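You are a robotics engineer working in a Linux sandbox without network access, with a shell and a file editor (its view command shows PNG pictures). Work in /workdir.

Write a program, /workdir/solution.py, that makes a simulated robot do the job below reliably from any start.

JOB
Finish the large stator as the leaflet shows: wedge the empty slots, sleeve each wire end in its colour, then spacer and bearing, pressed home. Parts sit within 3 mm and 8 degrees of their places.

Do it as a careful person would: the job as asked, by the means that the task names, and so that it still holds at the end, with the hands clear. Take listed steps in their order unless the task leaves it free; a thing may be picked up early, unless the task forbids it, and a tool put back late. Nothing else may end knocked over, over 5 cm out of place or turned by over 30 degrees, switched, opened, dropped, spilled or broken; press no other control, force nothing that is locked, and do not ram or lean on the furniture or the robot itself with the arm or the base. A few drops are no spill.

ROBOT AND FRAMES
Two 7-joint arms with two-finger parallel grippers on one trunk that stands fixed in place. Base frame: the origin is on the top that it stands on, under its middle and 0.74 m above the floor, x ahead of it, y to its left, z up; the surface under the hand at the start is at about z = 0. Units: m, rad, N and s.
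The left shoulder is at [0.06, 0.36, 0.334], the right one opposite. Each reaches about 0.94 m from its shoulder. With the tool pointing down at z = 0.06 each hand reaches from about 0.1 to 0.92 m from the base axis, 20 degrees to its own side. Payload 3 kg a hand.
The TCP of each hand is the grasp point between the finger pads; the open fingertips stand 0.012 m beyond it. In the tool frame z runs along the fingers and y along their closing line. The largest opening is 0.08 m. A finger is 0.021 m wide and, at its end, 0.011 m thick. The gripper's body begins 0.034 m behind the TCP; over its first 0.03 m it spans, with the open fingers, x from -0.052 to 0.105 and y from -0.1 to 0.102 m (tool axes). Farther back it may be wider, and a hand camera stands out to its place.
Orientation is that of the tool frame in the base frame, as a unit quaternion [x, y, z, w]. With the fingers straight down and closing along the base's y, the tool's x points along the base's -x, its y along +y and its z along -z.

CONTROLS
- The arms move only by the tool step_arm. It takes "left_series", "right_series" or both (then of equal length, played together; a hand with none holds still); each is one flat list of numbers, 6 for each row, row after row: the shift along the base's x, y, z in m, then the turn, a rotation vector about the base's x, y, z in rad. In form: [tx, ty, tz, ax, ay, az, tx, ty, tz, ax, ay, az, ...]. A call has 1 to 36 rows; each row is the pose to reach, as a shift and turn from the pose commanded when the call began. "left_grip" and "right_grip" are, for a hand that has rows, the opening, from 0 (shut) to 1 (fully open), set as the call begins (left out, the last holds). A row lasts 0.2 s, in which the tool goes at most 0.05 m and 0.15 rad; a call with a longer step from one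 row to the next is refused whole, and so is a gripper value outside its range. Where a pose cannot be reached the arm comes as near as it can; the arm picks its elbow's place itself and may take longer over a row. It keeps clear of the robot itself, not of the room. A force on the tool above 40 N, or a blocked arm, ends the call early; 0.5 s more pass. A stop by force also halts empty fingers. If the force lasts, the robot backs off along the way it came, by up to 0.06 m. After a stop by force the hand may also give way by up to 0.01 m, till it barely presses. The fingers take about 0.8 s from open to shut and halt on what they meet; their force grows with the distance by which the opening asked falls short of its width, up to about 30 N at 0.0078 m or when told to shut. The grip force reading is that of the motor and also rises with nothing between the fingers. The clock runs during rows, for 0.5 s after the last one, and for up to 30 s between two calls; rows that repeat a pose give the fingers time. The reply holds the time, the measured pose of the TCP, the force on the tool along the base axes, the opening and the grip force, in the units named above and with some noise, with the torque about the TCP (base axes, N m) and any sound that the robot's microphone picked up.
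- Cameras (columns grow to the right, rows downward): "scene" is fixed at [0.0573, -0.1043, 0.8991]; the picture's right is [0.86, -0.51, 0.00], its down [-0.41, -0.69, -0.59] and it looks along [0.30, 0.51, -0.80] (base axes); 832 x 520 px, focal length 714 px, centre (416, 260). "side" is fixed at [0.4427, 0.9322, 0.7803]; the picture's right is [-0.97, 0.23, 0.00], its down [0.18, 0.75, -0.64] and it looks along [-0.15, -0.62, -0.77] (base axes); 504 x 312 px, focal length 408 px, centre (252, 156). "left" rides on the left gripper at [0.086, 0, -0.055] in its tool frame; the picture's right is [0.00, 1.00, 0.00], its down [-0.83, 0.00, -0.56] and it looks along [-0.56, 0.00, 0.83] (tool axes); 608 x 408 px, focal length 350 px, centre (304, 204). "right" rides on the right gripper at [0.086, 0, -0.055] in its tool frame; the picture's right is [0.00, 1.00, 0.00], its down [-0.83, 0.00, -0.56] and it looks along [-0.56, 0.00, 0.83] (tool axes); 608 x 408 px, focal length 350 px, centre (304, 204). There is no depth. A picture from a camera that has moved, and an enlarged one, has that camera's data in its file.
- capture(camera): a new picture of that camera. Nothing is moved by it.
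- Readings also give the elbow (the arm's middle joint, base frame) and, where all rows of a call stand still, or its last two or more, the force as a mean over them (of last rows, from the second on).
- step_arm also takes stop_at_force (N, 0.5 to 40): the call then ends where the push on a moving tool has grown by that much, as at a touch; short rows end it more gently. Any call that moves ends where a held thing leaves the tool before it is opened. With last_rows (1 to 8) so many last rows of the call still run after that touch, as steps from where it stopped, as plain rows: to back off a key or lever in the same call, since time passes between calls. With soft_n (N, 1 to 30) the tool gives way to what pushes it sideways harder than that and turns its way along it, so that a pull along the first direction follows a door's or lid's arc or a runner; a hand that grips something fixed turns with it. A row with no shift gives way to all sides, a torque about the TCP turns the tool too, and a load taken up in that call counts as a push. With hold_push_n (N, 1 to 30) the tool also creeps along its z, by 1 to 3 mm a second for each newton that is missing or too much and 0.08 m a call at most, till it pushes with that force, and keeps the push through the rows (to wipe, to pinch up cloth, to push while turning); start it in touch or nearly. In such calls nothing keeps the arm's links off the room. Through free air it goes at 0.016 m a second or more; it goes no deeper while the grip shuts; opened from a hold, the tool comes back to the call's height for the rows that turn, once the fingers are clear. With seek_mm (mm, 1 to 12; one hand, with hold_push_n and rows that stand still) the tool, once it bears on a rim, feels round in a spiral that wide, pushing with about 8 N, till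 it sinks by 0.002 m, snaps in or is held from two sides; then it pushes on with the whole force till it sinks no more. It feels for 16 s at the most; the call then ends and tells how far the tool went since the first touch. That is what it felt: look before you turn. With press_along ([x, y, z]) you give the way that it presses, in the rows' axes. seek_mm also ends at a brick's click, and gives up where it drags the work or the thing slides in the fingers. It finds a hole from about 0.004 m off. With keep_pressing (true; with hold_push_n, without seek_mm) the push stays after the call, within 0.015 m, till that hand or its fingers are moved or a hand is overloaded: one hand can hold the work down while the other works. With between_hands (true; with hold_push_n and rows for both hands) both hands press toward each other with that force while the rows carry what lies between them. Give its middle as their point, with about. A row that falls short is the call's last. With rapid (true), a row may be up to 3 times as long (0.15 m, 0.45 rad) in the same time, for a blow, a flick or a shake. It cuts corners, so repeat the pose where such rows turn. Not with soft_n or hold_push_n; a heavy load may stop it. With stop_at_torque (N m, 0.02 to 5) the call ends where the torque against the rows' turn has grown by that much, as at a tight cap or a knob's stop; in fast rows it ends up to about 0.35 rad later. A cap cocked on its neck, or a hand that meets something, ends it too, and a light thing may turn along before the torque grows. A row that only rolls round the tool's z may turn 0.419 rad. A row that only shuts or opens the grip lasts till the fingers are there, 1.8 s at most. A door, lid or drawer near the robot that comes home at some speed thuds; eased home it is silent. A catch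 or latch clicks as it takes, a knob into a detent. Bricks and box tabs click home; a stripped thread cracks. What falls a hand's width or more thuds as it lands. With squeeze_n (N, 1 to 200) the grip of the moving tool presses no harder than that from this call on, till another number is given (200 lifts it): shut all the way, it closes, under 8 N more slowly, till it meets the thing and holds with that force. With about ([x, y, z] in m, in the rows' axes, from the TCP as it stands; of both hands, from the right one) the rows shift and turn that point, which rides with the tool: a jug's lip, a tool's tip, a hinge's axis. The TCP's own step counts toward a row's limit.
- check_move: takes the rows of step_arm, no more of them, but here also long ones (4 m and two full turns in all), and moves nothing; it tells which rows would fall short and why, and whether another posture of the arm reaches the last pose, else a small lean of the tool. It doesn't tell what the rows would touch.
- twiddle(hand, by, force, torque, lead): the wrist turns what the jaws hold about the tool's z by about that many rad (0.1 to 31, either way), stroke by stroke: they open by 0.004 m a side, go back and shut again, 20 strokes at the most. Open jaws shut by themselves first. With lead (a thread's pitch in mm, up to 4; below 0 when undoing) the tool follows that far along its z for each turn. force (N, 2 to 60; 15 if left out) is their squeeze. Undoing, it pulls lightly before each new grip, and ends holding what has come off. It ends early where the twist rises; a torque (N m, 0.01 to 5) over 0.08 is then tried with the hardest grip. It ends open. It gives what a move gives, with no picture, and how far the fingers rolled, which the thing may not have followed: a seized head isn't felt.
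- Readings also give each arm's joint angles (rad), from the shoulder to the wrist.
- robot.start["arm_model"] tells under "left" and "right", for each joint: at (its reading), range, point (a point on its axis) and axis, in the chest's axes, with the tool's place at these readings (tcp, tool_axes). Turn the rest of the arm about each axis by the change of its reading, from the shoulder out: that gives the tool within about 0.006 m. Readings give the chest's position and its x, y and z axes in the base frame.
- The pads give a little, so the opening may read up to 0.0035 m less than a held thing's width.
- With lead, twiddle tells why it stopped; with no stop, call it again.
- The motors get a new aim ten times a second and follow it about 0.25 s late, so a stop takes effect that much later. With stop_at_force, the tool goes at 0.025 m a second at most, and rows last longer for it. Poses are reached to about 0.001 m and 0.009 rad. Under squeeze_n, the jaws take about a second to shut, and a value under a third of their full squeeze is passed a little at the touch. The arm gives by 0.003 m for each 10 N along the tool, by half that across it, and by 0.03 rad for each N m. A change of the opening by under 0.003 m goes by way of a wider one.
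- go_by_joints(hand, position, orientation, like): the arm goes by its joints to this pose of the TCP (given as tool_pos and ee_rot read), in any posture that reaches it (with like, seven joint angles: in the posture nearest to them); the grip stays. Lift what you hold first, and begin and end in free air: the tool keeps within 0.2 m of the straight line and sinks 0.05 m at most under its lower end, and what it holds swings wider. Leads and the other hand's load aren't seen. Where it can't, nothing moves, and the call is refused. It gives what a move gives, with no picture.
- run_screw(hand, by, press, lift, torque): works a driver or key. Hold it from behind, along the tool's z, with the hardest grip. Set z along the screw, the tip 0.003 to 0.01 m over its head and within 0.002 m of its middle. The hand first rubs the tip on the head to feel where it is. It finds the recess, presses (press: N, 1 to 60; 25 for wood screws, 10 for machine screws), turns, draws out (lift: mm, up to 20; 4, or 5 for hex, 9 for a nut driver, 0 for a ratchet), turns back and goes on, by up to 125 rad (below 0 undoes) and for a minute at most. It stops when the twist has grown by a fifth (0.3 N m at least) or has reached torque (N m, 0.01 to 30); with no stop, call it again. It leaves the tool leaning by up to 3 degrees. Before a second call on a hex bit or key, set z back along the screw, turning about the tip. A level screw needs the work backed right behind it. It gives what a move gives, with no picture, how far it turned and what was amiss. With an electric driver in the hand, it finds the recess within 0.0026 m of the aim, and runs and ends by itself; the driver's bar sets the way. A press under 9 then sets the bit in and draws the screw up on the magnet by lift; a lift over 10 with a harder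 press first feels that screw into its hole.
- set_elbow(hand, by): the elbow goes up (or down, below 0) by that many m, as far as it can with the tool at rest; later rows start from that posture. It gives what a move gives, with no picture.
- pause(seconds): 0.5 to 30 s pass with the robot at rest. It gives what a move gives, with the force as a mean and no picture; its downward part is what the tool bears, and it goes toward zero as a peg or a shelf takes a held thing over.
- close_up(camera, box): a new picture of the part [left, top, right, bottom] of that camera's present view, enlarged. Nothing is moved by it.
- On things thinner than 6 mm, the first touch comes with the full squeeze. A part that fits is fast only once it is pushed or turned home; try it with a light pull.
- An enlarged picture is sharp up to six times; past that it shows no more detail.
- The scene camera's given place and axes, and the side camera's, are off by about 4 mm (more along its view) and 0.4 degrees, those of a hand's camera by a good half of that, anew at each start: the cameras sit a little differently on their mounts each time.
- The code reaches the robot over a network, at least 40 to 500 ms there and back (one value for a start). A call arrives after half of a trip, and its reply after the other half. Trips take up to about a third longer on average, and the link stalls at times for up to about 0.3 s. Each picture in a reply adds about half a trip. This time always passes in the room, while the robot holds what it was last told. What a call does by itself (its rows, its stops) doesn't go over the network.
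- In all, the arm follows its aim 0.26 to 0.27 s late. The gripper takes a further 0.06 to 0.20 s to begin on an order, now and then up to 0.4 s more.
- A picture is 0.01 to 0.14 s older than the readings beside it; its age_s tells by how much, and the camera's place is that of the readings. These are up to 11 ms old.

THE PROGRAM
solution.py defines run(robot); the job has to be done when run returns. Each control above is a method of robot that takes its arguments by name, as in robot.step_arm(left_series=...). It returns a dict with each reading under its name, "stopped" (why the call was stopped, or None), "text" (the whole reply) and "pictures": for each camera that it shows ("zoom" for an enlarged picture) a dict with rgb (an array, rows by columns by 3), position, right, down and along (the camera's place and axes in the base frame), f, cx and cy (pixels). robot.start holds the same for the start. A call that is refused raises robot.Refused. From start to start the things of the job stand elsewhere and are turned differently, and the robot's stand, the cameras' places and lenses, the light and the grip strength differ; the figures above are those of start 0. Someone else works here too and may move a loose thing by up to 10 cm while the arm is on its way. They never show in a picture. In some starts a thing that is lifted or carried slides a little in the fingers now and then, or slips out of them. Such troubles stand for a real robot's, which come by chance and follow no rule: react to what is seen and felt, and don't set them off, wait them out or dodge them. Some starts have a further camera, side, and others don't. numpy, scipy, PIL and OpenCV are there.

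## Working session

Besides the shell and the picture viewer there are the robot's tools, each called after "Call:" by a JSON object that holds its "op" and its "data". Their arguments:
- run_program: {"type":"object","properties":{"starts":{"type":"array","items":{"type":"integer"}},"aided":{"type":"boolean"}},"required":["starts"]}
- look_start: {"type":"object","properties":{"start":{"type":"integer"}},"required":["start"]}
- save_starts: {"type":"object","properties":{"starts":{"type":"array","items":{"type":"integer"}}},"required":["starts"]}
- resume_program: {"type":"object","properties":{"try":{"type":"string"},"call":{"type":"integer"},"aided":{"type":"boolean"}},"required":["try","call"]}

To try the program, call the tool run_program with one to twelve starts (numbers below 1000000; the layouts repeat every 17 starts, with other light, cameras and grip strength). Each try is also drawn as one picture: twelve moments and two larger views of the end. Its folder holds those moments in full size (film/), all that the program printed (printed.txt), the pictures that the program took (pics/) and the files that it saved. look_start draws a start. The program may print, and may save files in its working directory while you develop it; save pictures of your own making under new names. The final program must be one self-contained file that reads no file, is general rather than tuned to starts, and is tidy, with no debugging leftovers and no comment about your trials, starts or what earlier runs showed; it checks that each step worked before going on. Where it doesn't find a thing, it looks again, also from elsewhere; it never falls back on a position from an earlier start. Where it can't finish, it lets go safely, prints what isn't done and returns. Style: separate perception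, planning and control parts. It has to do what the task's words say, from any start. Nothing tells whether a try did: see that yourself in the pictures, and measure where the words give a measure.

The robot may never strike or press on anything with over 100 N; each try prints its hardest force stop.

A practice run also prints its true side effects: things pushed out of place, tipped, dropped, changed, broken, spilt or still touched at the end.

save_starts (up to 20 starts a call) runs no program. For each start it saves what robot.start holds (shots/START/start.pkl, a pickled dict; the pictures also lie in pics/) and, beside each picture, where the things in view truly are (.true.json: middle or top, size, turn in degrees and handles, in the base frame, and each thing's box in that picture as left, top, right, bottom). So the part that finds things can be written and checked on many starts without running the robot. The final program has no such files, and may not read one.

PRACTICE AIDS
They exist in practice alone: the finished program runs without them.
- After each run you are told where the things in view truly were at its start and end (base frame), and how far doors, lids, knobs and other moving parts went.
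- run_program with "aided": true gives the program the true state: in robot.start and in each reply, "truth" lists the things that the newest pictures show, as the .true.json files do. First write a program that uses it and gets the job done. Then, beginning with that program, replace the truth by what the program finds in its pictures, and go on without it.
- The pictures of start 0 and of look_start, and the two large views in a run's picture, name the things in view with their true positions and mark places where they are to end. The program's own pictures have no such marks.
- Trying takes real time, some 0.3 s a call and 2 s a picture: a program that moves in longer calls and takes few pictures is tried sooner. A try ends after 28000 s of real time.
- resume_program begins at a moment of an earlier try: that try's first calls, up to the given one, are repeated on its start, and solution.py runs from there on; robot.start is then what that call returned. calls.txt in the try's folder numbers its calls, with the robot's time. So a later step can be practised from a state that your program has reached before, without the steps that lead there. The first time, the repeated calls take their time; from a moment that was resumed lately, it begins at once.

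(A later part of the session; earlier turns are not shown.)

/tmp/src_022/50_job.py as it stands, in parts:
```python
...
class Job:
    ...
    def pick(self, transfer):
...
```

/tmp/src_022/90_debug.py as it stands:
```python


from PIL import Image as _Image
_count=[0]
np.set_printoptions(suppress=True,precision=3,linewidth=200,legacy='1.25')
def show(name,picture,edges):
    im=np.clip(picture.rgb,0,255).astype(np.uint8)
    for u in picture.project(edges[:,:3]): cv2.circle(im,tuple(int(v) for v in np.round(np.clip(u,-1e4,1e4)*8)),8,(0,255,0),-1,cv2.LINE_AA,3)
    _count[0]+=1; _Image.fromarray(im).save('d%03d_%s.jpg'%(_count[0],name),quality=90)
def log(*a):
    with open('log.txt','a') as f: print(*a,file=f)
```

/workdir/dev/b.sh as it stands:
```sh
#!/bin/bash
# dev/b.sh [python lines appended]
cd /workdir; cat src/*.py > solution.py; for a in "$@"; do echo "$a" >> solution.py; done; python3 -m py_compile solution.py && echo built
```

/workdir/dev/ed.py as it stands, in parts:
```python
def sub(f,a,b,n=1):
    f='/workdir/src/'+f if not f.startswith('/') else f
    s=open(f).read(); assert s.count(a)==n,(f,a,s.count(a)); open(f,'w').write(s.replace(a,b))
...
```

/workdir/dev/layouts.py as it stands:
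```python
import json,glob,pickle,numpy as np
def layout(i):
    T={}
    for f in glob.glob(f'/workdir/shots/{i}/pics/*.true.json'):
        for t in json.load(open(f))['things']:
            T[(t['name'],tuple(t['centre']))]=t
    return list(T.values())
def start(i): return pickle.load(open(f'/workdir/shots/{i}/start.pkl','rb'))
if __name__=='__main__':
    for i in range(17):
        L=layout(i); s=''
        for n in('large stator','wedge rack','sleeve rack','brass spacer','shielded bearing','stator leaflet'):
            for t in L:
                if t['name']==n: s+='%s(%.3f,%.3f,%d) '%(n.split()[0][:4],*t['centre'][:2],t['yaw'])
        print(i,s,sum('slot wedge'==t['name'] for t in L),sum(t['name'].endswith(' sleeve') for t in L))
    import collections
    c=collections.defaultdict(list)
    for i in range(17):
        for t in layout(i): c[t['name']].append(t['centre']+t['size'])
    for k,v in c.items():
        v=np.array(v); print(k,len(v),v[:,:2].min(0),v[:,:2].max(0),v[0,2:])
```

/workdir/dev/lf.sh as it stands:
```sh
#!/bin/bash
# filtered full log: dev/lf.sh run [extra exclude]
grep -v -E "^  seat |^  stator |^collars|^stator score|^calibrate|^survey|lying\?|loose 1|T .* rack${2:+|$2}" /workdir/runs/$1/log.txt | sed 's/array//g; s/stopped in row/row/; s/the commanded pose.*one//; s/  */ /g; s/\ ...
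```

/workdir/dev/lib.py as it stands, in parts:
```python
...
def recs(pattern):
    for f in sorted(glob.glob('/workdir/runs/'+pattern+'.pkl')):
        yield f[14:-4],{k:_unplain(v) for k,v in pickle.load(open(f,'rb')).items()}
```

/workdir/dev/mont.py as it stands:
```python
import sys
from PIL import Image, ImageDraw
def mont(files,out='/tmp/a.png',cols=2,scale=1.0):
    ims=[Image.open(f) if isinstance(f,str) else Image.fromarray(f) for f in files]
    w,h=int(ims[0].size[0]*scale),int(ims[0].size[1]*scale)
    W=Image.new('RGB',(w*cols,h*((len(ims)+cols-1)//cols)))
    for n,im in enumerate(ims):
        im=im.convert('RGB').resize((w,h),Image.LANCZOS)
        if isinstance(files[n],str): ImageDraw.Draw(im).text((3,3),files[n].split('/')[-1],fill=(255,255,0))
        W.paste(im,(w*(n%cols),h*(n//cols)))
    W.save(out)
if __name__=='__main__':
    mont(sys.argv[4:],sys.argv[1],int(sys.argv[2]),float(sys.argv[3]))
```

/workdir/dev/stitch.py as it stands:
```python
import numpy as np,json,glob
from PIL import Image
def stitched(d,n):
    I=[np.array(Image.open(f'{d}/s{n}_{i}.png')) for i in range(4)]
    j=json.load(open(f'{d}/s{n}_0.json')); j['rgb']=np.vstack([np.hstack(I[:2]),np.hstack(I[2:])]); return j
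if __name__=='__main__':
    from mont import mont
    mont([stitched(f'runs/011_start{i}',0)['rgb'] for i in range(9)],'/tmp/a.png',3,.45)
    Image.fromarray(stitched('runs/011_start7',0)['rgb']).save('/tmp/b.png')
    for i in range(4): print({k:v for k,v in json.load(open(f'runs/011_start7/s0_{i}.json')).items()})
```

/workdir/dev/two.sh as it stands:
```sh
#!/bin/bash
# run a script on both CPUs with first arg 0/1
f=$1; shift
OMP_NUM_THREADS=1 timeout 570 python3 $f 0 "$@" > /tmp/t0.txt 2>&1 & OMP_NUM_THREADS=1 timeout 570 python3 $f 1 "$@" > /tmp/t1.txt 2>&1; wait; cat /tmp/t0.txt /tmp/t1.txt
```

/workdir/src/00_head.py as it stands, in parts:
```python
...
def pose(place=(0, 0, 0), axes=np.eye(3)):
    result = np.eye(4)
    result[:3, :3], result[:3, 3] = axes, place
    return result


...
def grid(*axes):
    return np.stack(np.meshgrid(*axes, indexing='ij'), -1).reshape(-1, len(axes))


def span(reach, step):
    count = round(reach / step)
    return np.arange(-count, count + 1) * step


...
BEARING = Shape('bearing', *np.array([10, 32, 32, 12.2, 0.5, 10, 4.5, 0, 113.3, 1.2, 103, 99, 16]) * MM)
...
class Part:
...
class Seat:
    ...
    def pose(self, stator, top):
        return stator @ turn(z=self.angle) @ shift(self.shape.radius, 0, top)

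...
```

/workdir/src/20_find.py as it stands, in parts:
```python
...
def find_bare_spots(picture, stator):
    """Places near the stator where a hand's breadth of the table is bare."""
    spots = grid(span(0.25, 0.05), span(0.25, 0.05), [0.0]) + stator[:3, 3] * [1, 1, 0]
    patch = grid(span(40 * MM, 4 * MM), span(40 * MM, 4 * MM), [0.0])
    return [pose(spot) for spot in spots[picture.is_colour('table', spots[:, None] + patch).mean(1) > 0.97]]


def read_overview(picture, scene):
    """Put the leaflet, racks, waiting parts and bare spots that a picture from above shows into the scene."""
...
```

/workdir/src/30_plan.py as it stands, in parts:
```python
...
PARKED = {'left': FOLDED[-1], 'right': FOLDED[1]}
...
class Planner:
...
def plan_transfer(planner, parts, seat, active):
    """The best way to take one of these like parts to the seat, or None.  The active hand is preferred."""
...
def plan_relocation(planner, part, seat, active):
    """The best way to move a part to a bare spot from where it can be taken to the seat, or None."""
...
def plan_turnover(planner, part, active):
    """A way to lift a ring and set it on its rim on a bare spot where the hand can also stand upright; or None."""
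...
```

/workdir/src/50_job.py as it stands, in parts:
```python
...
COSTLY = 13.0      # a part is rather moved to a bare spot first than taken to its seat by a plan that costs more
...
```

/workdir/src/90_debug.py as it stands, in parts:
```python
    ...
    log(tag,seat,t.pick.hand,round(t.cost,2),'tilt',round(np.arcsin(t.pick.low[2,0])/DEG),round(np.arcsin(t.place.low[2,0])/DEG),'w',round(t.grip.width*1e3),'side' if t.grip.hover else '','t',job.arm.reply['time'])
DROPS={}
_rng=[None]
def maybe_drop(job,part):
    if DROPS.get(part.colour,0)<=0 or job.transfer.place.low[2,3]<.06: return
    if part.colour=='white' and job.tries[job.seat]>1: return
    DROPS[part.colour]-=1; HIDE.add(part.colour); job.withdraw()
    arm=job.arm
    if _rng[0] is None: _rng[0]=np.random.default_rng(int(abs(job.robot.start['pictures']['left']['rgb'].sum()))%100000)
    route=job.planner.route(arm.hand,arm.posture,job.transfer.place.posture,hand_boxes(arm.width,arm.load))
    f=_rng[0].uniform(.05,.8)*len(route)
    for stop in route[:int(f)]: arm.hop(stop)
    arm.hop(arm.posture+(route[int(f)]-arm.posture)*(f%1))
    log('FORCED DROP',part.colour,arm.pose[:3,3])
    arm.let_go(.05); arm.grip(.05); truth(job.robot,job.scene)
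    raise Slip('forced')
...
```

```bash
cd /workdir; cat dev/lib.py; cat dev/ed.py; ls runs/*/r*_survey.pkl | awk -F/ '{print $2}' | sort -u | tr '\n' ' '; df -h /workdir | tail -1; grep -h RELOCATE runs/039*/log.txt runs/035*/log.txt
```

```text
import sys,glob,json,time,pickle; sys.path.insert(0,'/workdir/dev')
for _f in sorted(glob.glob('/workdir/src/[0-8]*.py')): exec(compile(open(_f).read(),_f,'exec'))
from PIL import Image
from layouts import layout,start
from stitch import stitched
from mont import mont
np.set_printoptions(suppress=True,precision=3,linewidth=200,legacy='1.25')
def raw(f):
    d=json.load(open(f+'.json')); d['rgb']=np.array(Image.open(f+'.png').convert('RGB')); return d
def draw(pic,X,im=None,col=(0,255,0),r=1):
    if im is None: im=np.clip(pic.rgb,0,255).astype(np.uint8)
    for u in pic.project(X[:,:3]): cv2.circle(im,tuple(int(v) for v in np.round(np.clip(u,-1e4,1e4)*8)),int(8*r),col,-1,cv2.LINE_AA,3)
    return im
def zooms(run): return sorted(f[:-4] for f in glob.glob(f'/workdir/runs/{run}/pics/*_zoom.png'))
def over(run,k=0):
    Z=[raw(f) for f in zooms(run)[k:k+4]]; p=Picture(dict(Z[0],rgb=np.vstack([np.hstack([z['rgb'] for z in Z[:2]]),np.hstack([z['rgb'] for z in Z[2:]])]))); p.balance(); return p

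log=print
def show(*a): pass
def record(*a,**k): pass
def _unplain(o):
    if isinstance(o,list): return [_unplain(v) for v in o]
    if isinstance(o,dict) and '_kind' in o:
        k=o['_kind']
        if k=='Shape': return globals()[o['name'].upper()]
        r=object.__new__(globals()[k]); r.__dict__.update({a:_unplain(b) for a,b in o.items() if a!='_kind'})
        if k=='Picture': r.rgb=r.rgb.astype(np.float32)
        return r
    return o
def recs(pattern):
    for f in sorted(glob.glob('/workdir/runs/'+pattern+'.pkl')):
        yield f[14:-4],{k:_unplain(v) for k,v in pickle.load(open(f,'rb')).items()}
def sub(f,a,b,n=1):
    f='/workdir/src/'+f if not f.startswith('/') else f
    s=open(f).read(); assert s.count(a)==n,(f,a,s.count(a)); open(f,'w').write(s.replace(a,b))
def between(f,a,b,new):
    f='/workdir/src/'+f if not f.startswith('/') else f
    s=open(f).read(); assert s.count(a)==1,(f,a,s.count(a)); i=s.index(a); j=s.index(b,i+len(a)) if b else len(s); open(f,'w').write(s[:i]+new+s[j:])
028_start3 029_start17 029_start24 032_start17 033_start0 033_start1 033_start2 033_start3 033_start4 033_start6 033_start7 033_start8 034_start7 035_start28 035_start29 035_start30 035_start31 035_start32 035_start33 035_start35 035_start37 035_start41 035_start44 039_start45 039_start46 039_start47 039_start48 039_start49 039_start50 039_start51 039_start52 039_start53 039_start54 039_start55 039_start58 040_start0 040_start1 040_start10 040_start13 040_start14 040_start16 040_start2 040_start3 040_start4 040_start6 040_start7 040_start8 044_start0 044_start1 044_start3 044_start5 045_start0 045_start1 045_start3 045_start7 046_start0 046_start12 046_start2 046_start6 046_start8 /dev/vda        252G  7.2G   74G   9% /
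RELOCATE brass spacer left 4.27 tilt 12 12 w 22  t 420.7
RELOCATE brass spacer right 2.44 tilt 10 10 w 22  t 442.0
RELOCATE brass spacer left 3.67 tilt 4 4 w 22  t 531.5
RELOCATE wedge at 0 degrees right 6.14 tilt -5 -5 w 3  t 183.9
RELOCATE brass spacer right 7.26 tilt -31 -31 w 22  t 497.3
RELOCATE wedge at 270 degrees left 11.03 tilt 36 36 w 28 side t 357.4
RELOCATE brass spacer left 3.62 tilt 11 11 w 22  t 410.6
RELOCATE brass spacer right 2.32 tilt 11 11 w 22  t 482.7
RELOCATE brass spacer left 3.27 tilt 14 14 w 22  t 571.8
RELOCATE brass spacer right 7.72 tilt -31 -31 w 22  t 477.0
RELOCATE brass spacer right 10.07 tilt -30 -30 w 22  t 540.8
```

```bash
cd /workdir; cat > /tmp/e.py <<'EOF'
exec(open('/workdir/dev/ed.py').read())
sub('20_find.py','''    """Places near the stator where a hand's breadth of the table is bare."""
    spots = grid(span(0.25, 0.05), span(0.25, 0.05), [0.0]) + stator[:3, 3] * [1, 1, 0]
''','''    """Places near the stator, and well ahead of the trunk, where a hand's breadth of the table is bare."""
    spots = grid(span(0.25, 0.05), span(0.25, 0.05), [0.0]) + stator[:3, 3] * [1, 1, 0]
    spots = spots[spots[:, 0] > 0.18]
''')
EOF
python3 /tmp/e.py
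cat > dev/t_spots.py <<'EOF'
exec(open('/workdir/dev/lib.py').read())
log=lambda *a:None
seen=set(); L=[]
for n,r in recs('0[34][059]*/r*_survey'):
    s=int(n.split('start')[1].split('/')[0])
    if s%17 in seen or r['scene'].seats==[]: continue
    seen.add(s%17); L.append((s,n,r))
for s,n,r in sorted(L,key=lambda x:x[0]%17)[int(sys.argv[1])::2]:
    sc=r['scene']; t0=time.time(); read_overview(r['picture'],sc)
    pl=Planner(start(s%17),sc); pl.postures.update(left=np.array([0,-.7,0,2.5,0,1.2,0]),right=PARKED['right'])
    out=f'{s%17} {n} spots {len(sc.spots)} parts {len(sc.parts)}'
    for seat in sc.seats:
        P=[p for p in sc.parts if p.colour==seat.colour]
        if not P: out+=' %s:missing'%seat.colour; continue
        b=plan_transfer(pl,P,seat,'left')
        if b is None or b.cost>COSTLY:
            b2=plan_relocation(pl,P[0],seat,'left'); out+=' REL %s %s'%(seat.colour,b2 and (b2.pick.hand,round(b2.cost,1),b2.place.low[:2,3].round(2)))
        sc.parts.remove(b.part if b else P[0]); seat.state='home'
    part=Part(BEARING,'steel',sc.seats[-1].pose(sc.stator,BEARING.home)); t=plan_turnover(pl,part,'left')
    print(out,'TURN',t and (t.pick.hand,round(t.cost,1),t.place.low[:2,3].round(2)),'%.0fs'%(time.time()-t0),flush=True)
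EOF
dev/two.sh dev/t_spots.py
```

```text
0 039_start51/r006_survey spots 29 parts 10 TURN ('left', 2.2, array([0.22, 0.21])) 38s
2 039_start53/r006_survey spots 27 parts 9 brass:missing TURN ('left', 2.2, array([0.22, 0.21])) 39s
4 039_start55/r006_survey spots 30 parts 10 TURN ('left', 2.2, array([0.32, 0.16])) 54s
7 035_start41/r006_survey spots 16 parts 10 REL brass ('right', 11.0, array([ 0.31, -0.03])) TURN ('left', 2.3, array([0.27, 0.01])) 78s
10 035_start44/r006_survey spots 27 parts 10 TURN ('left', 2.3, array([0.46, 0.43])) 27s
12 035_start29/r006_survey spots 26 parts 10 REL brass ('left', 4.4, array([0.41, 0.32])) TURN ('left', 2.3, array([0.32, 0.63])) 75s
14 035_start31/r006_survey spots 19 parts 10 TURN ('left', 2.7, array([0.22, 0.63])) 42s
16 035_start33/r006_survey spots 7 parts 10 TURN ('left', 2.8, array([0.27, 0.33])) 30s
1 035_start35/r006_survey spots 20 parts 9 black:missing TURN ('left', 2.2, array([0.22, 0.21])) 43s
3 035_start37/r006_survey spots 24 parts 10 TURN ('left', 2.2, array([0.27, 0.32])) 30s
6 040_start6/r006_survey spots 15 parts 10 TURN ('left', 2.4, array([ 0.37, -0.14])) 32s
8 040_start8/r006_survey spots 32 parts 10 TURN ('left', 2.2, array([0.37, 0.36])) 38s
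11 035_start28/r006_survey spots 25 parts 10 TURN ('left', 2.2, array([0.37, 0.37])) 43s
13 035_start30/r006_survey spots 16 parts 10 TURN ('left', 2.4, array([ 0.22, -0.14])) 32s
15 035_start32/r006_survey spots 17 parts 10 REL brass ('left', 3.6, array([0.36, 0.02])) TURN ('left', 2.9, array([ 0.27, -0.04])) 69s
```

```bash
cd /workdir; grep -h -E "^survey|guesses|loose|lying" runs/039_start53/log.txt runs/035_start35/log.txt | sed 's/array//g' | cut -c1-330; for r in runs/039_start* runs/035_start*; do echo -n "$r "; grep -m1 '^survey' $r/log.txt | grep -o "array" | wc -l; done
```

```text
survey [('white', ([0.305, 0.5  ])), ('white', ([0.299, 0.539])), ('white', ([0.292, 0.578])), ('white', ([0.285, 0.618])), ('yellow', ([0.368, 0.113])), ('black', ([0.376, 0.153])), ('red', ([0.385, 0.192])), ('blue', ([0.393, 0.231])), ('steel', ([0.296, 0.165]))] 43 spots
  guesses [(0.92, 'U', ([0.448, 0.544])), (0.36, 'U', ([0.313, 0.305])), (0.3, 'L', ([0.449, 0.543])), (0.28, 'U', ([0.397, 0.24 ]))]
  loose 3 brass [0.84] 1.0 [0.448 0.543 0.006] axis [0.04 0.07 1.  ] y [-1.    0.    0.04] False
survey [('yellow', ([0.408, 0.216])), ('red', ([0.43 , 0.295])), ('blue', ([0.441, 0.332])), ('white', ([0.222, 0.542])), ('white', ([0.199, 0.576])), ('white', ([0.177, 0.609])), ('white', ([0.155, 0.642])), ('brass', ([0.417, 0.58 ])), ('steel', ([0.266, 0.333]))] 28 spots
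  guesses [(0.25, 'L', ([0.689, 0.175])), (0.21, 'U', ([0.531, 0.191])), (0.2, 'U', ([0.663, 0.178])), (0.2, 'U', ([0.687, 0.176]))]
survey [('brass', ([0.386, 0.625])), ('steel', ([0.266, 0.333]))] 25 spots
runs/039_start45 10
runs/039_start46 10
runs/039_start47 10
runs/039_start48 10
runs/039_start49 10
runs/039_start50 10
runs/039_start51 10
runs/039_start52 8
runs/039_start53 9
runs/039_start54 10
runs/039_start55 10
runs/039_start58 10
runs/035_start28 10
runs/035_start29 10
runs/035_start30 10
runs/035_start31 10
runs/035_start32 10
runs/035_start33 10
runs/035_start35 9
runs/035_start37 10
runs/035_start41 10
runs/035_start44 10
```

```bash
cd /workdir; W=220 dev/lf.sh 035_start35 '^  part|^  held|pose-aim|TRUE-est|^  pick err|^  width|^  entry|^  down|refused|other posture'; echo; grep -h -E "^survey" runs/039_start52/log.txt | sed 's/array//g' | cut -c1-330;  W=220 dev/lf.sh 039_start52 '^  part|^  held|pose-aim|TRUE-est|^  pick err|^  width|^  entry|^  down|refused|other posture'; ls runs/035_start35 | grep -E "survey|search"
```

```text
 wedge at 180 degrees left 2.79 tilt 18 18 w 11 t 43.6
 wedge at 0 degrees left 2.15 tilt 18 18 w 3 t 111.2
 wedge at 90 degrees left 2.67 tilt 30 30 w 11 t 152.7
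 wedge at 270 degrees left 3.53 tilt 50 50 w 11 t 194.7
 guesses [(0.25, 'L', ([0.689, 0.175])), (0.21, 'U', ([0.531, 0.191])), (0.2, 'U', ([0.663, 0.178])), (0.2, 'U', ([0.687, 0.176]))]
 black sleeve left 0.56 tilt 0 0 w 7 t 250.0
 aside [0.06 0. -9.66]
 red sleeve left 1.39 tilt 6 6 w 7 t 293.3
 aside [0.01 -0.15 -9.69]
 yellow sleeve left 1.5 tilt 12 12 w 7 t 334.4
 aside [-0.33 0.28 -9.47]
 blue sleeve left 0.71 tilt 0 0 w 7 t 375.0
 aside [0. 0.15 -10.09]
 brass spacer left 1.77 tilt 12 12 w 22 t 415.0
SETBACK brass spacer the part is not where it was seen t 424.6 tcp [0.417 0.58 0.067] w 0.0319
 brass spacer left 1.29 tilt 0 0 w 22 t 458.4
press brass spacer 0.16 True False tilt 0
 steel bearing left 3.39 tilt 40 40 w 32 t 526.2
 HEARD heard: snap row 16 (left hand): the force on the t 586.7
press steel bearing 0.16 True True tilt 12
END [] t 622.1

survey [('yellow', ([0.41 , 0.218])), ('red', ([0.431, 0.294])), ('blue', ([0.442, 0.332])), ('white', ([0.223, 0.544])), ('white', ([0.2  , 0.579])), ('white', ([0.178, 0.612])), ('brass', ([0.42 , 0.581])), ('steel', ([0.268, 0.334]))] 28 spots
 wedge at 180 degrees left 3.43 tilt -18 -18 w 11 t 52.8
 wedge at 0 degrees left 2.26 tilt -18 -18 w 3 t 127.6
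 wedge at 270 degrees left 3.69 tilt 50 50 w 11 t 176.0
 wedge at 90 degrees left 1.56 tilt 12 12 w 3 t 234.3
 guesses [(0.38, 'L', ([0.438, 0.113])), (0.22, 'U', ([0.42, 0.444])), (0.2, 'U', ([0.624, 0.183])), (0.2, 'U', ([0.272, 0.333]))]
 loose 3 black [0.25] 0.27 [0.436 0.117 0.02] axis [-0.96 0.24 -0.14] y [-0.24 -0.97 0.] True
 black sleeve left 0.56 tilt 0 0 w 7 t 325.2
 aside [0.61 0.29 -9.95]
 red sleeve left 1.38 tilt 6 6 w 7 t 379.2
 aside [-0.28 0.31 -10.23]
 yellow sleeve left 1.49 tilt 12 12 w 7 t 429.4
 aside [-0.64 -0.42 -10.07]
 blue sleeve left 0.71 tilt 0 0 w 7 t 480.1
 aside [0.51 0.67 -9.28]
 brass spacer left 1.8 tilt 12 12 w 22 t 529.8
press brass spacer 0.18 True False tilt 0
 steel bearing left 3.21 tilt 40 40 w 32 t 596.5
 HEARD heard: snap row 16 (left hand): the force on the t 668.6
press steel bearing 0.09 True True tilt 12
END [] t 709.3
d001_survey.jpg
d026_search.jpg
d027_search.jpg
d054_survey.jpg
r006_survey.pkl
r027_search.pkl
r028_search.pkl
r059_survey.pkl
```

```bash
cd /workdir; cat > /tmp/e.py <<'EOF'
exec(open('/workdir/dev/ed.py').read())
sub('90_debug.py',"f=_rng[0].uniform(.05,.8)*len(route)","f=_rng[0].uniform(*WHERE)*len(route)")
sub('90_debug.py',"DROPS={}\n","DROPS={}; WHERE=[.05,.8]\n")
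EOF
python3 /tmp/e.py; dev/b.sh "stress()" "MOST_SETBACKS=9" "WHERE[:]=[.75,.999]"
```

```text
built
```

Call:
{"op": "run_program", "data": {"starts": [0,1,3,5,7,9], "aided": true}}

```text
start 0: the program ran to its end; ended at 1308 s after 451 calls; force stops 0; side effects: none; picture: runs/047_start0/film.png
truly, at the start (base frame, m): red sleeve middle [0.407, 0.211, 0.03], turned -78.0 degrees; yellow sleeve middle [0.424, 0.133, 0.03], turned -78.0 degrees; blue sleeve middle [0.398, 0.25, 0.03], turned -78.0 degrees; black sleeve middle [0.415, 0.172, 0.03], turned -78.0 degrees; slot wedge middle [0.414, 0.618, 0.02], turned -110.0 degrees; slot wedge middle [0.4, 0.581, 0.02], turned -110.0 degrees; slot wedge middle [0.386, 0.543, 0.02], turned -110.0 degrees; slot wedge middle [0.373, 0.506, 0.02], turned -110.0 degrees; brass spacer middle [0.215, 0.593, 0.006], turned 100.0 degrees; shielded bearing middle [0.463, 0.315, 0.005], turned -26.0 degrees; large stator middle [0.36, 0.37, 0.061], turned -90.0 degrees; wedge rack middle [0.393, 0.562, 0.008], turned -110.0 degrees; upper motor cover middle [0.415, -0.055, 0.021], turned -70.0 degrees; cover screw middle [0.505, -0.235, 0.041], turned -90.0 degrees; stator leaflet middle [0.641, 0.367, 0.133], turned -89.0 degrees; ceiling fan motor leaflet middle [0.637, -0.28, 0.133], turned -90.0 degrees
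truly, at the end (base frame, m): red sleeve middle [0.407, 0.211, 0.03], turned -78.0 degrees; yellow sleeve middle [0.424, 0.133, 0.03], turned -78.0 degrees; blue sleeve middle [0.386, 0.344, 0.094], turned -66.0 degrees; black sleeve middle [0.415, 0.172, 0.03], turned -78.0 degrees; slot wedge middle [0.355, 0.435, 0.012], turned 101.0 degrees; slot wedge middle [0.4, 0.581, 0.02], turned -110.0 degrees; slot wedge middle [0.386, 0.543, 0.02], turned -110.0 degrees; slot wedge middle [0.373, 0.506, 0.02], turned -110.0 degrees; brass spacer middle [0.36, 0.37, 0.083], turned 52.0 degrees; shielded bearing middle [0.407, 0.361, 0.079], turned 92.0 degrees; yellow screwdriver middle [0.505, -0.332, 0.083], turned -90.0 degrees; folded blue shorts middle [0.33, 0.883, 0.024], turned -89.0 degrees; folded grey shorts middle [0.324, 0.874, 0.008], turned -91.0 degrees; cover screw middle [0.505, -0.295, 0.041], turned -90.0 degrees
wedge at 90 degrees: forced
wedge at 90 degrees: neither hand can bring the part there
wedge at 90 degrees: neither hand can bring the part there
wedge at 90 degrees: neither hand can bring the part there
wedge at 90 degrees: the part is not where it was seen
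wedge at 90 degrees: the part is not where it was seen
wedge at 90 degrees: neither hand can bring the part there
blue sleeve: forced
steel bearing: forced
Not done: wedge at 90 degrees, steel bearing

start 1: the program ran to its end; ended at 938 s after 248 calls; force stops 0; side effects: none; picture: runs/047_start1/film.png
truly, at the start (base frame, m): red sleeve middle [0.43, 0.293, 0.03], turned -106.0 degrees; yellow sleeve middle [0.408, 0.216, 0.03], turned -106.0 degrees; blue sleeve middle [0.442, 0.331, 0.03], turned -106.0 degrees; black sleeve middle [0.419, 0.254, 0.03], turned -106.0 degrees; slot wedge middle [0.154, 0.647, 0.02], turned -56.0 degrees; slot wedge middle [0.176, 0.613, 0.02], turned -56.0 degrees; slot wedge middle [0.198, 0.58, 0.02], turned -56.0 degrees; slot wedge middle [0.22, 0.547, 0.02], turned -56.0 degrees; brass spacer middle [0.419, 0.579, 0.006], turned -38.0 degrees; shielded bearing middle [0.267, 0.333, 0.005], turned 28.0 degrees; ceiling fan motor leaflet middle [0.637, -0.18, 0.133], turned -90.0 degrees; cover screw middle [0.505, -0.135, 0.041], turned -90.0 degrees; upper motor cover middle [0.415, 0.045, 0.021], turned -70.0 degrees; yellow screwdriver middle [0.505, -0.232, 0.083], turned -90.0 degrees; cover screw middle [0.505, -0.165, 0.041], turned -90.0 degrees; cover screw middle [0.505, -0.195, 0.041], turned -90.0 degrees
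truly, at the end (base frame, m): red sleeve middle [0.43, 0.293, 0.03], turned -106.0 degrees; yellow sleeve middle [0.408, 0.216, 0.03], turned -106.0 degrees; blue sleeve middle [0.442, 0.331, 0.03], turned -106.0 degrees; black sleeve middle [0.419, 0.254, 0.03], turned -106.0 degrees; slot wedge middle [0.344, 0.438, 0.078], turned 119.0 degrees; slot wedge middle [0.176, 0.613, 0.02], turned -56.0 degrees; slot wedge middle [0.198, 0.58, 0.02], turned -56.0 degrees; slot wedge middle [0.221, 0.546, 0.02], turned -56.0 degrees; brass spacer middle [0.419, 0.579, 0.006], turned -38.0 degrees; shielded bearing middle [0.267, 0.333, 0.005], turned 28.0 degrees; yellow screwdriver middle [0.505, -0.232, 0.083], turned -90.0 degrees; wound stator middle [0.45, -0.39, 0.061], turned -90.0 degrees
wedge at 270 degrees: forced
wedge at 270 degrees: the arm gets to no place from where to see the stator
wedge at 270 degrees: the arm gets to no place from where to see the stator
wedge at 270 degrees: the arm gets to no place from where to see the stator
wedge at 270 degrees: the arm gets to no place from where to see the stator
wedge at 270 degrees: the arm gets to no place from where to see the stator
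wedge at 270 degrees: the arm gets to no place from where to see the stator
wedge at 270 degrees: the arm gets to no place from where to see the stator
wedge at 270 degrees: the arm gets to no place from where to see the stator
Not done: wedge at 270 degrees, red sleeve, brass spacer, steel bearing

start 3: the program ran to its end; ended at 1121 s after 330 calls; force stops 0; side effects: none; picture: runs/047_start3/film.png
truly, at the start (base frame, m): red sleeve middle [0.155, 0.009, 0.03], turned -55.0 degrees; yellow sleeve middle [0.2, -0.056, 0.03], turned -55.0 degrees; blue sleeve middle [0.132, 0.042, 0.03], turned -55.0 degrees; black sleeve middle [0.178, -0.024, 0.03], turned -55.0 degrees; slot wedge middle [0.187, 0.283, 0.02], turned -86.0 degrees; slot wedge middle [0.19, 0.243, 0.02], turned -86.0 degrees; slot wedge middle [0.193, 0.203, 0.02], turned -86.0 degrees; slot wedge middle [0.196, 0.163, 0.02], turned -86.0 degrees; brass spacer middle [0.396, 0.227, 0.006], turned -20.0 degrees; shielded bearing middle [0.344, -0.072, 0.005], turned -5.0 degrees; stator leaflet middle [0.579, 0.084, 0.133], turned -88.0 degrees; large stator middle [0.31, 0.12, 0.061], turned -90.0 degrees; folded blue shorts middle [0.28, 0.633, 0.024], turned -89.0 degrees; folded grey shorts middle [0.274, 0.624, 0.008], turned -91.0 degrees
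truly, at the end (base frame, m): yellow sleeve middle [0.285, 0.094, 0.094], turned -17.0 degrees; black sleeve middle [0.177, -0.024, 0.03], turned -55.0 degrees; slot wedge middle [0.187, 0.283, 0.02], turned -86.0 degrees; slot wedge middle [0.19, 0.243, 0.02], turned -86.0 degrees; slot wedge middle [0.299, 0.109, 0.067], turned -48.0 degrees; brass spacer middle [0.483, -0.373, 0.011], turned 97.0 degrees; shielded bearing middle [0.343, -0.072, 0.005], turned -6.0 degrees
wedge at 270 degrees: forced
wedge at 270 degrees: the grip missed
wedge at 270 degrees: the grip missed
wedge at 270 degrees: neither hand can bring the part there
wedge at 270 degrees: neither hand can bring the part there
wedge at 270 degrees: neither hand can bring the part there
wedge at 270 degrees: neither hand can bring the part there
yellow sleeve: forced
brass spacer: forced
Not done: wedge at 270 degrees, brass spacer

start 5: the program ran to its end; ended at 1059 s after 383 calls; force stops 0; side effects: none; picture: runs/047_start5/film.png
truly, at the start (base frame, m): red sleeve middle [0.444, -0.014, 0.03], turned -105.0 degrees; yellow sleeve middle [0.423, -0.091, 0.03], turned -105.0 degrees; blue sleeve middle [0.454, 0.025, 0.03], turned -105.0 degrees; black sleeve middle [0.434, -0.053, 0.03], turned -105.0 degrees; slot wedge middle [0.379, 0.416, 0.02], turned -119.0 degrees; slot wedge middle [0.36, 0.381, 0.02], turned -119.0 degrees; slot wedge middle [0.341, 0.346, 0.02], turned -119.0 degrees; slot wedge middle [0.321, 0.311, 0.02], turned -119.0 degrees; brass spacer middle [0.471, 0.256, 0.006], turned 6.0 degrees; shielded bearing middle [0.277, 0.049, 0.005], turned 122.0 degrees; stator leaflet middle [0.618, 0.196, 0.133], turned -91.0 degrees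; folded blue shorts middle [0.33, 0.683, 0.024], turned -89.0 degrees; folded grey shorts middle [0.324, 0.674, 0.008], turned -91.0 degrees; large stator middle [0.36, 0.17, 0.061], turned -90.0 degrees; sleeve rack middle [0.439, -0.033, 0.014], turned -105.0 degrees; wedge rack middle [0.35, 0.363, 0.008], turned -119.0 degrees
truly, at the end (base frame, m): red sleeve middle [0.444, -0.014, 0.03], turned -105.0 degrees; yellow sleeve middle [0.423, -0.092, 0.03], turned -105.0 degrees; blue sleeve middle [0.528, -0.04, 0.003], turned -142.0 degrees; black sleeve middle [0.433, -0.053, 0.03], turned -105.0 degrees; slot wedge middle [0.425, 0.212, 0.014], turned -101.0 degrees; slot wedge middle [0.36, 0.381, 0.02], turned -119.0 degrees; slot wedge middle [0.341, 0.346, 0.02], turned -119.0 degrees; slot wedge middle [0.36, 0.114, 0.059], turned 90.0 degrees; brass spacer middle [0.36, 0.17, 0.083], turned 14.0 degrees; shielded bearing middle [0.277, 0.049, 0.005], turned 122.0 degrees; yellow screwdriver middle [0.505, -0.532, 0.083], turned -90.0 degrees; cover screw middle [0.505, -0.435, 0.041], turned -90.0 degrees; folded blue shorts middle [0.33, 0.683, 0.024], turned -89.0 degrees
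wedge at 270 degrees: forced
blue sleeve: forced
blue sleeve: neither hand can bring the part there
blue sleeve: neither hand can bring the part there
blue sleeve: neither hand can bring the part there
blue sleeve: neither hand can bring the part there
blue sleeve: neither hand can bring the part there
brass spacer: the part slipped out of the fingers
Not done: blue sleeve

start 7: the program ran to its end; ended at 1771 s after 624 calls; force stops 0; side effects: none; picture: runs/047_start7/film.png
truly, at the start (base frame, m): red sleeve middle [0.141, 0.064, 0.03], turned -55.0 degrees; yellow sleeve middle [0.187, -0.001, 0.03], turned -55.0 degrees; blue sleeve middle [0.118, 0.097, 0.03], turned -55.0 degrees; black sleeve middle [0.164, 0.031, 0.03], turned -55.0 degrees; slot wedge middle [0.272, 0.431, 0.02], turned -82.0 degrees; slot wedge middle [0.277, 0.392, 0.02], turned -82.0 degrees; slot wedge middle [0.283, 0.352, 0.02], turned -82.0 degrees; slot wedge middle [0.288, 0.312, 0.02], turned -82.0 degrees; brass spacer middle [0.126, 0.256, 0.006], turned -32.0 degrees; shielded bearing middle [0.347, 0.344, 0.005], turned 73.0 degrees; stator leaflet middle [0.524, 0.142, 0.133], turned -88.0 degrees; wedge rack middle [0.28, 0.372, 0.008], turned -82.0 degrees; folded blue shorts middle [0.28, 0.683, 0.024], turned -89.0 degrees; large stator middle [0.31, 0.17, 0.061], turned -90.0 degrees; folded grey shorts middle [0.274, 0.674, 0.008], turned -91.0 degrees
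truly, at the end (base frame, m): red sleeve middle [0.285, 0.195, 0.094], turned 111.0 degrees; yellow sleeve middle [0.186, -0.001, 0.03], turned -55.0 degrees; blue sleeve middle [0.117, 0.097, 0.03], turned -55.0 degrees; black sleeve middle [0.163, 0.032, 0.03], turned -55.0 degrees; slot wedge middle [0.272, 0.431, 0.02], turned -82.0 degrees; slot wedge middle [0.277, 0.392, 0.02], turned -82.0 degrees; slot wedge middle [0.283, 0.352, 0.02], turned -82.0 degrees; slot wedge middle [0.31, 0.115, 0.059], turned -90.0 degrees; brass spacer middle [0.31, 0.169, 0.083], turned -29.0 degrees; shielded bearing middle [0.347, 0.344, 0.005], turned 73.0 degrees; cover screw middle [0.455, -0.435, 0.041], turned -90.0 degrees; folded blue shorts middle [0.28, 0.683, 0.024], turned -89.0 degrees; ceiling fan motor leaflet middle [0.587, -0.48, 0.133], turned -90.0 degrees
wedge at 270 degrees: forced
red sleeve: forced
red sleeve: neither hand can bring the part there
red sleeve: neither hand can bring the part there
brass spacer: forced
brass spacer: neither hand can bring the part there
brass spacer: the part is not where it was seen
The stator is finished.

start 9: the program ran to its end; ended at 697 s after 264 calls; force stops 0; side effects: none; picture: runs/047_start9/film.png
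truly, at the start (base frame, m): red sleeve middle [0.286, 0.213, 0.03], turned -80.0 degrees; yellow sleeve middle [0.301, 0.135, 0.03], turned -80.0 degrees; blue sleeve middle [0.279, 0.253, 0.03], turned -80.0 degrees; black sleeve middle [0.294, 0.174, 0.03], turned -80.0 degrees; slot wedge middle [0.237, 0.639, 0.02], turned -84.0 degrees; slot wedge middle [0.241, 0.599, 0.02], turned -84.0 degrees; slot wedge middle [0.245, 0.559, 0.02], turned -84.0 degrees; slot wedge middle [0.249, 0.519, 0.02], turned -84.0 degrees; brass spacer middle [0.411, 0.531, 0.006], turned -34.0 degrees; shielded bearing middle [0.469, 0.431, 0.005], turned 39.0 degrees; large stator middle [0.36, 0.37, 0.061], turned -90.0 degrees; wedge rack middle [0.243, 0.579, 0.008], turned -84.0 degrees; stator leaflet middle [0.629, 0.311, 0.133], turned -90.0 degrees; upper motor cover middle [0.415, -0.055, 0.021], turned -70.0 degrees; sleeve rack middle [0.29, 0.194, 0.014], turned -80.0 degrees
truly, at the end (base frame, m): red sleeve middle [0.286, 0.213, 0.03], turned -80.0 degrees; yellow sleeve middle [0.335, 0.344, 0.094], turned -32.0 degrees; blue sleeve middle [0.279, 0.253, 0.03], turned -80.0 degrees; black sleeve middle [0.294, 0.174, 0.03], turned -80.0 degrees; slot wedge middle [0.36, 0.425, 0.059], turned -90.0 degrees; slot wedge middle [0.241, 0.599, 0.02], turned -84.0 degrees; slot wedge middle [0.245, 0.559, 0.02], turned -84.0 degrees; slot wedge middle [0.249, 0.519, 0.02], turned -84.0 degrees; brass spacer middle [0.36, 0.37, 0.083], turned -50.0 degrees; shielded bearing middle [0.469, 0.431, 0.005], turned 39.0 degrees; yellow screwdriver middle [0.505, -0.332, 0.083], turned -90.0 degrees; folded blue shorts middle [0.33, 0.883, 0.024], turned -89.0 degrees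; folded grey shorts middle [0.324, 0.875, 0.008], turned -91.0 degrees; cover screw middle [0.505, -0.295, 0.041], turned -90.0 degrees
wedge at 90 degrees: forced
yellow sleeve: forced
yellow sleeve: neither hand can bring the part there
yellow sleeve: neither hand can bring the part there
brass spacer: forced
The stator is finished.
```

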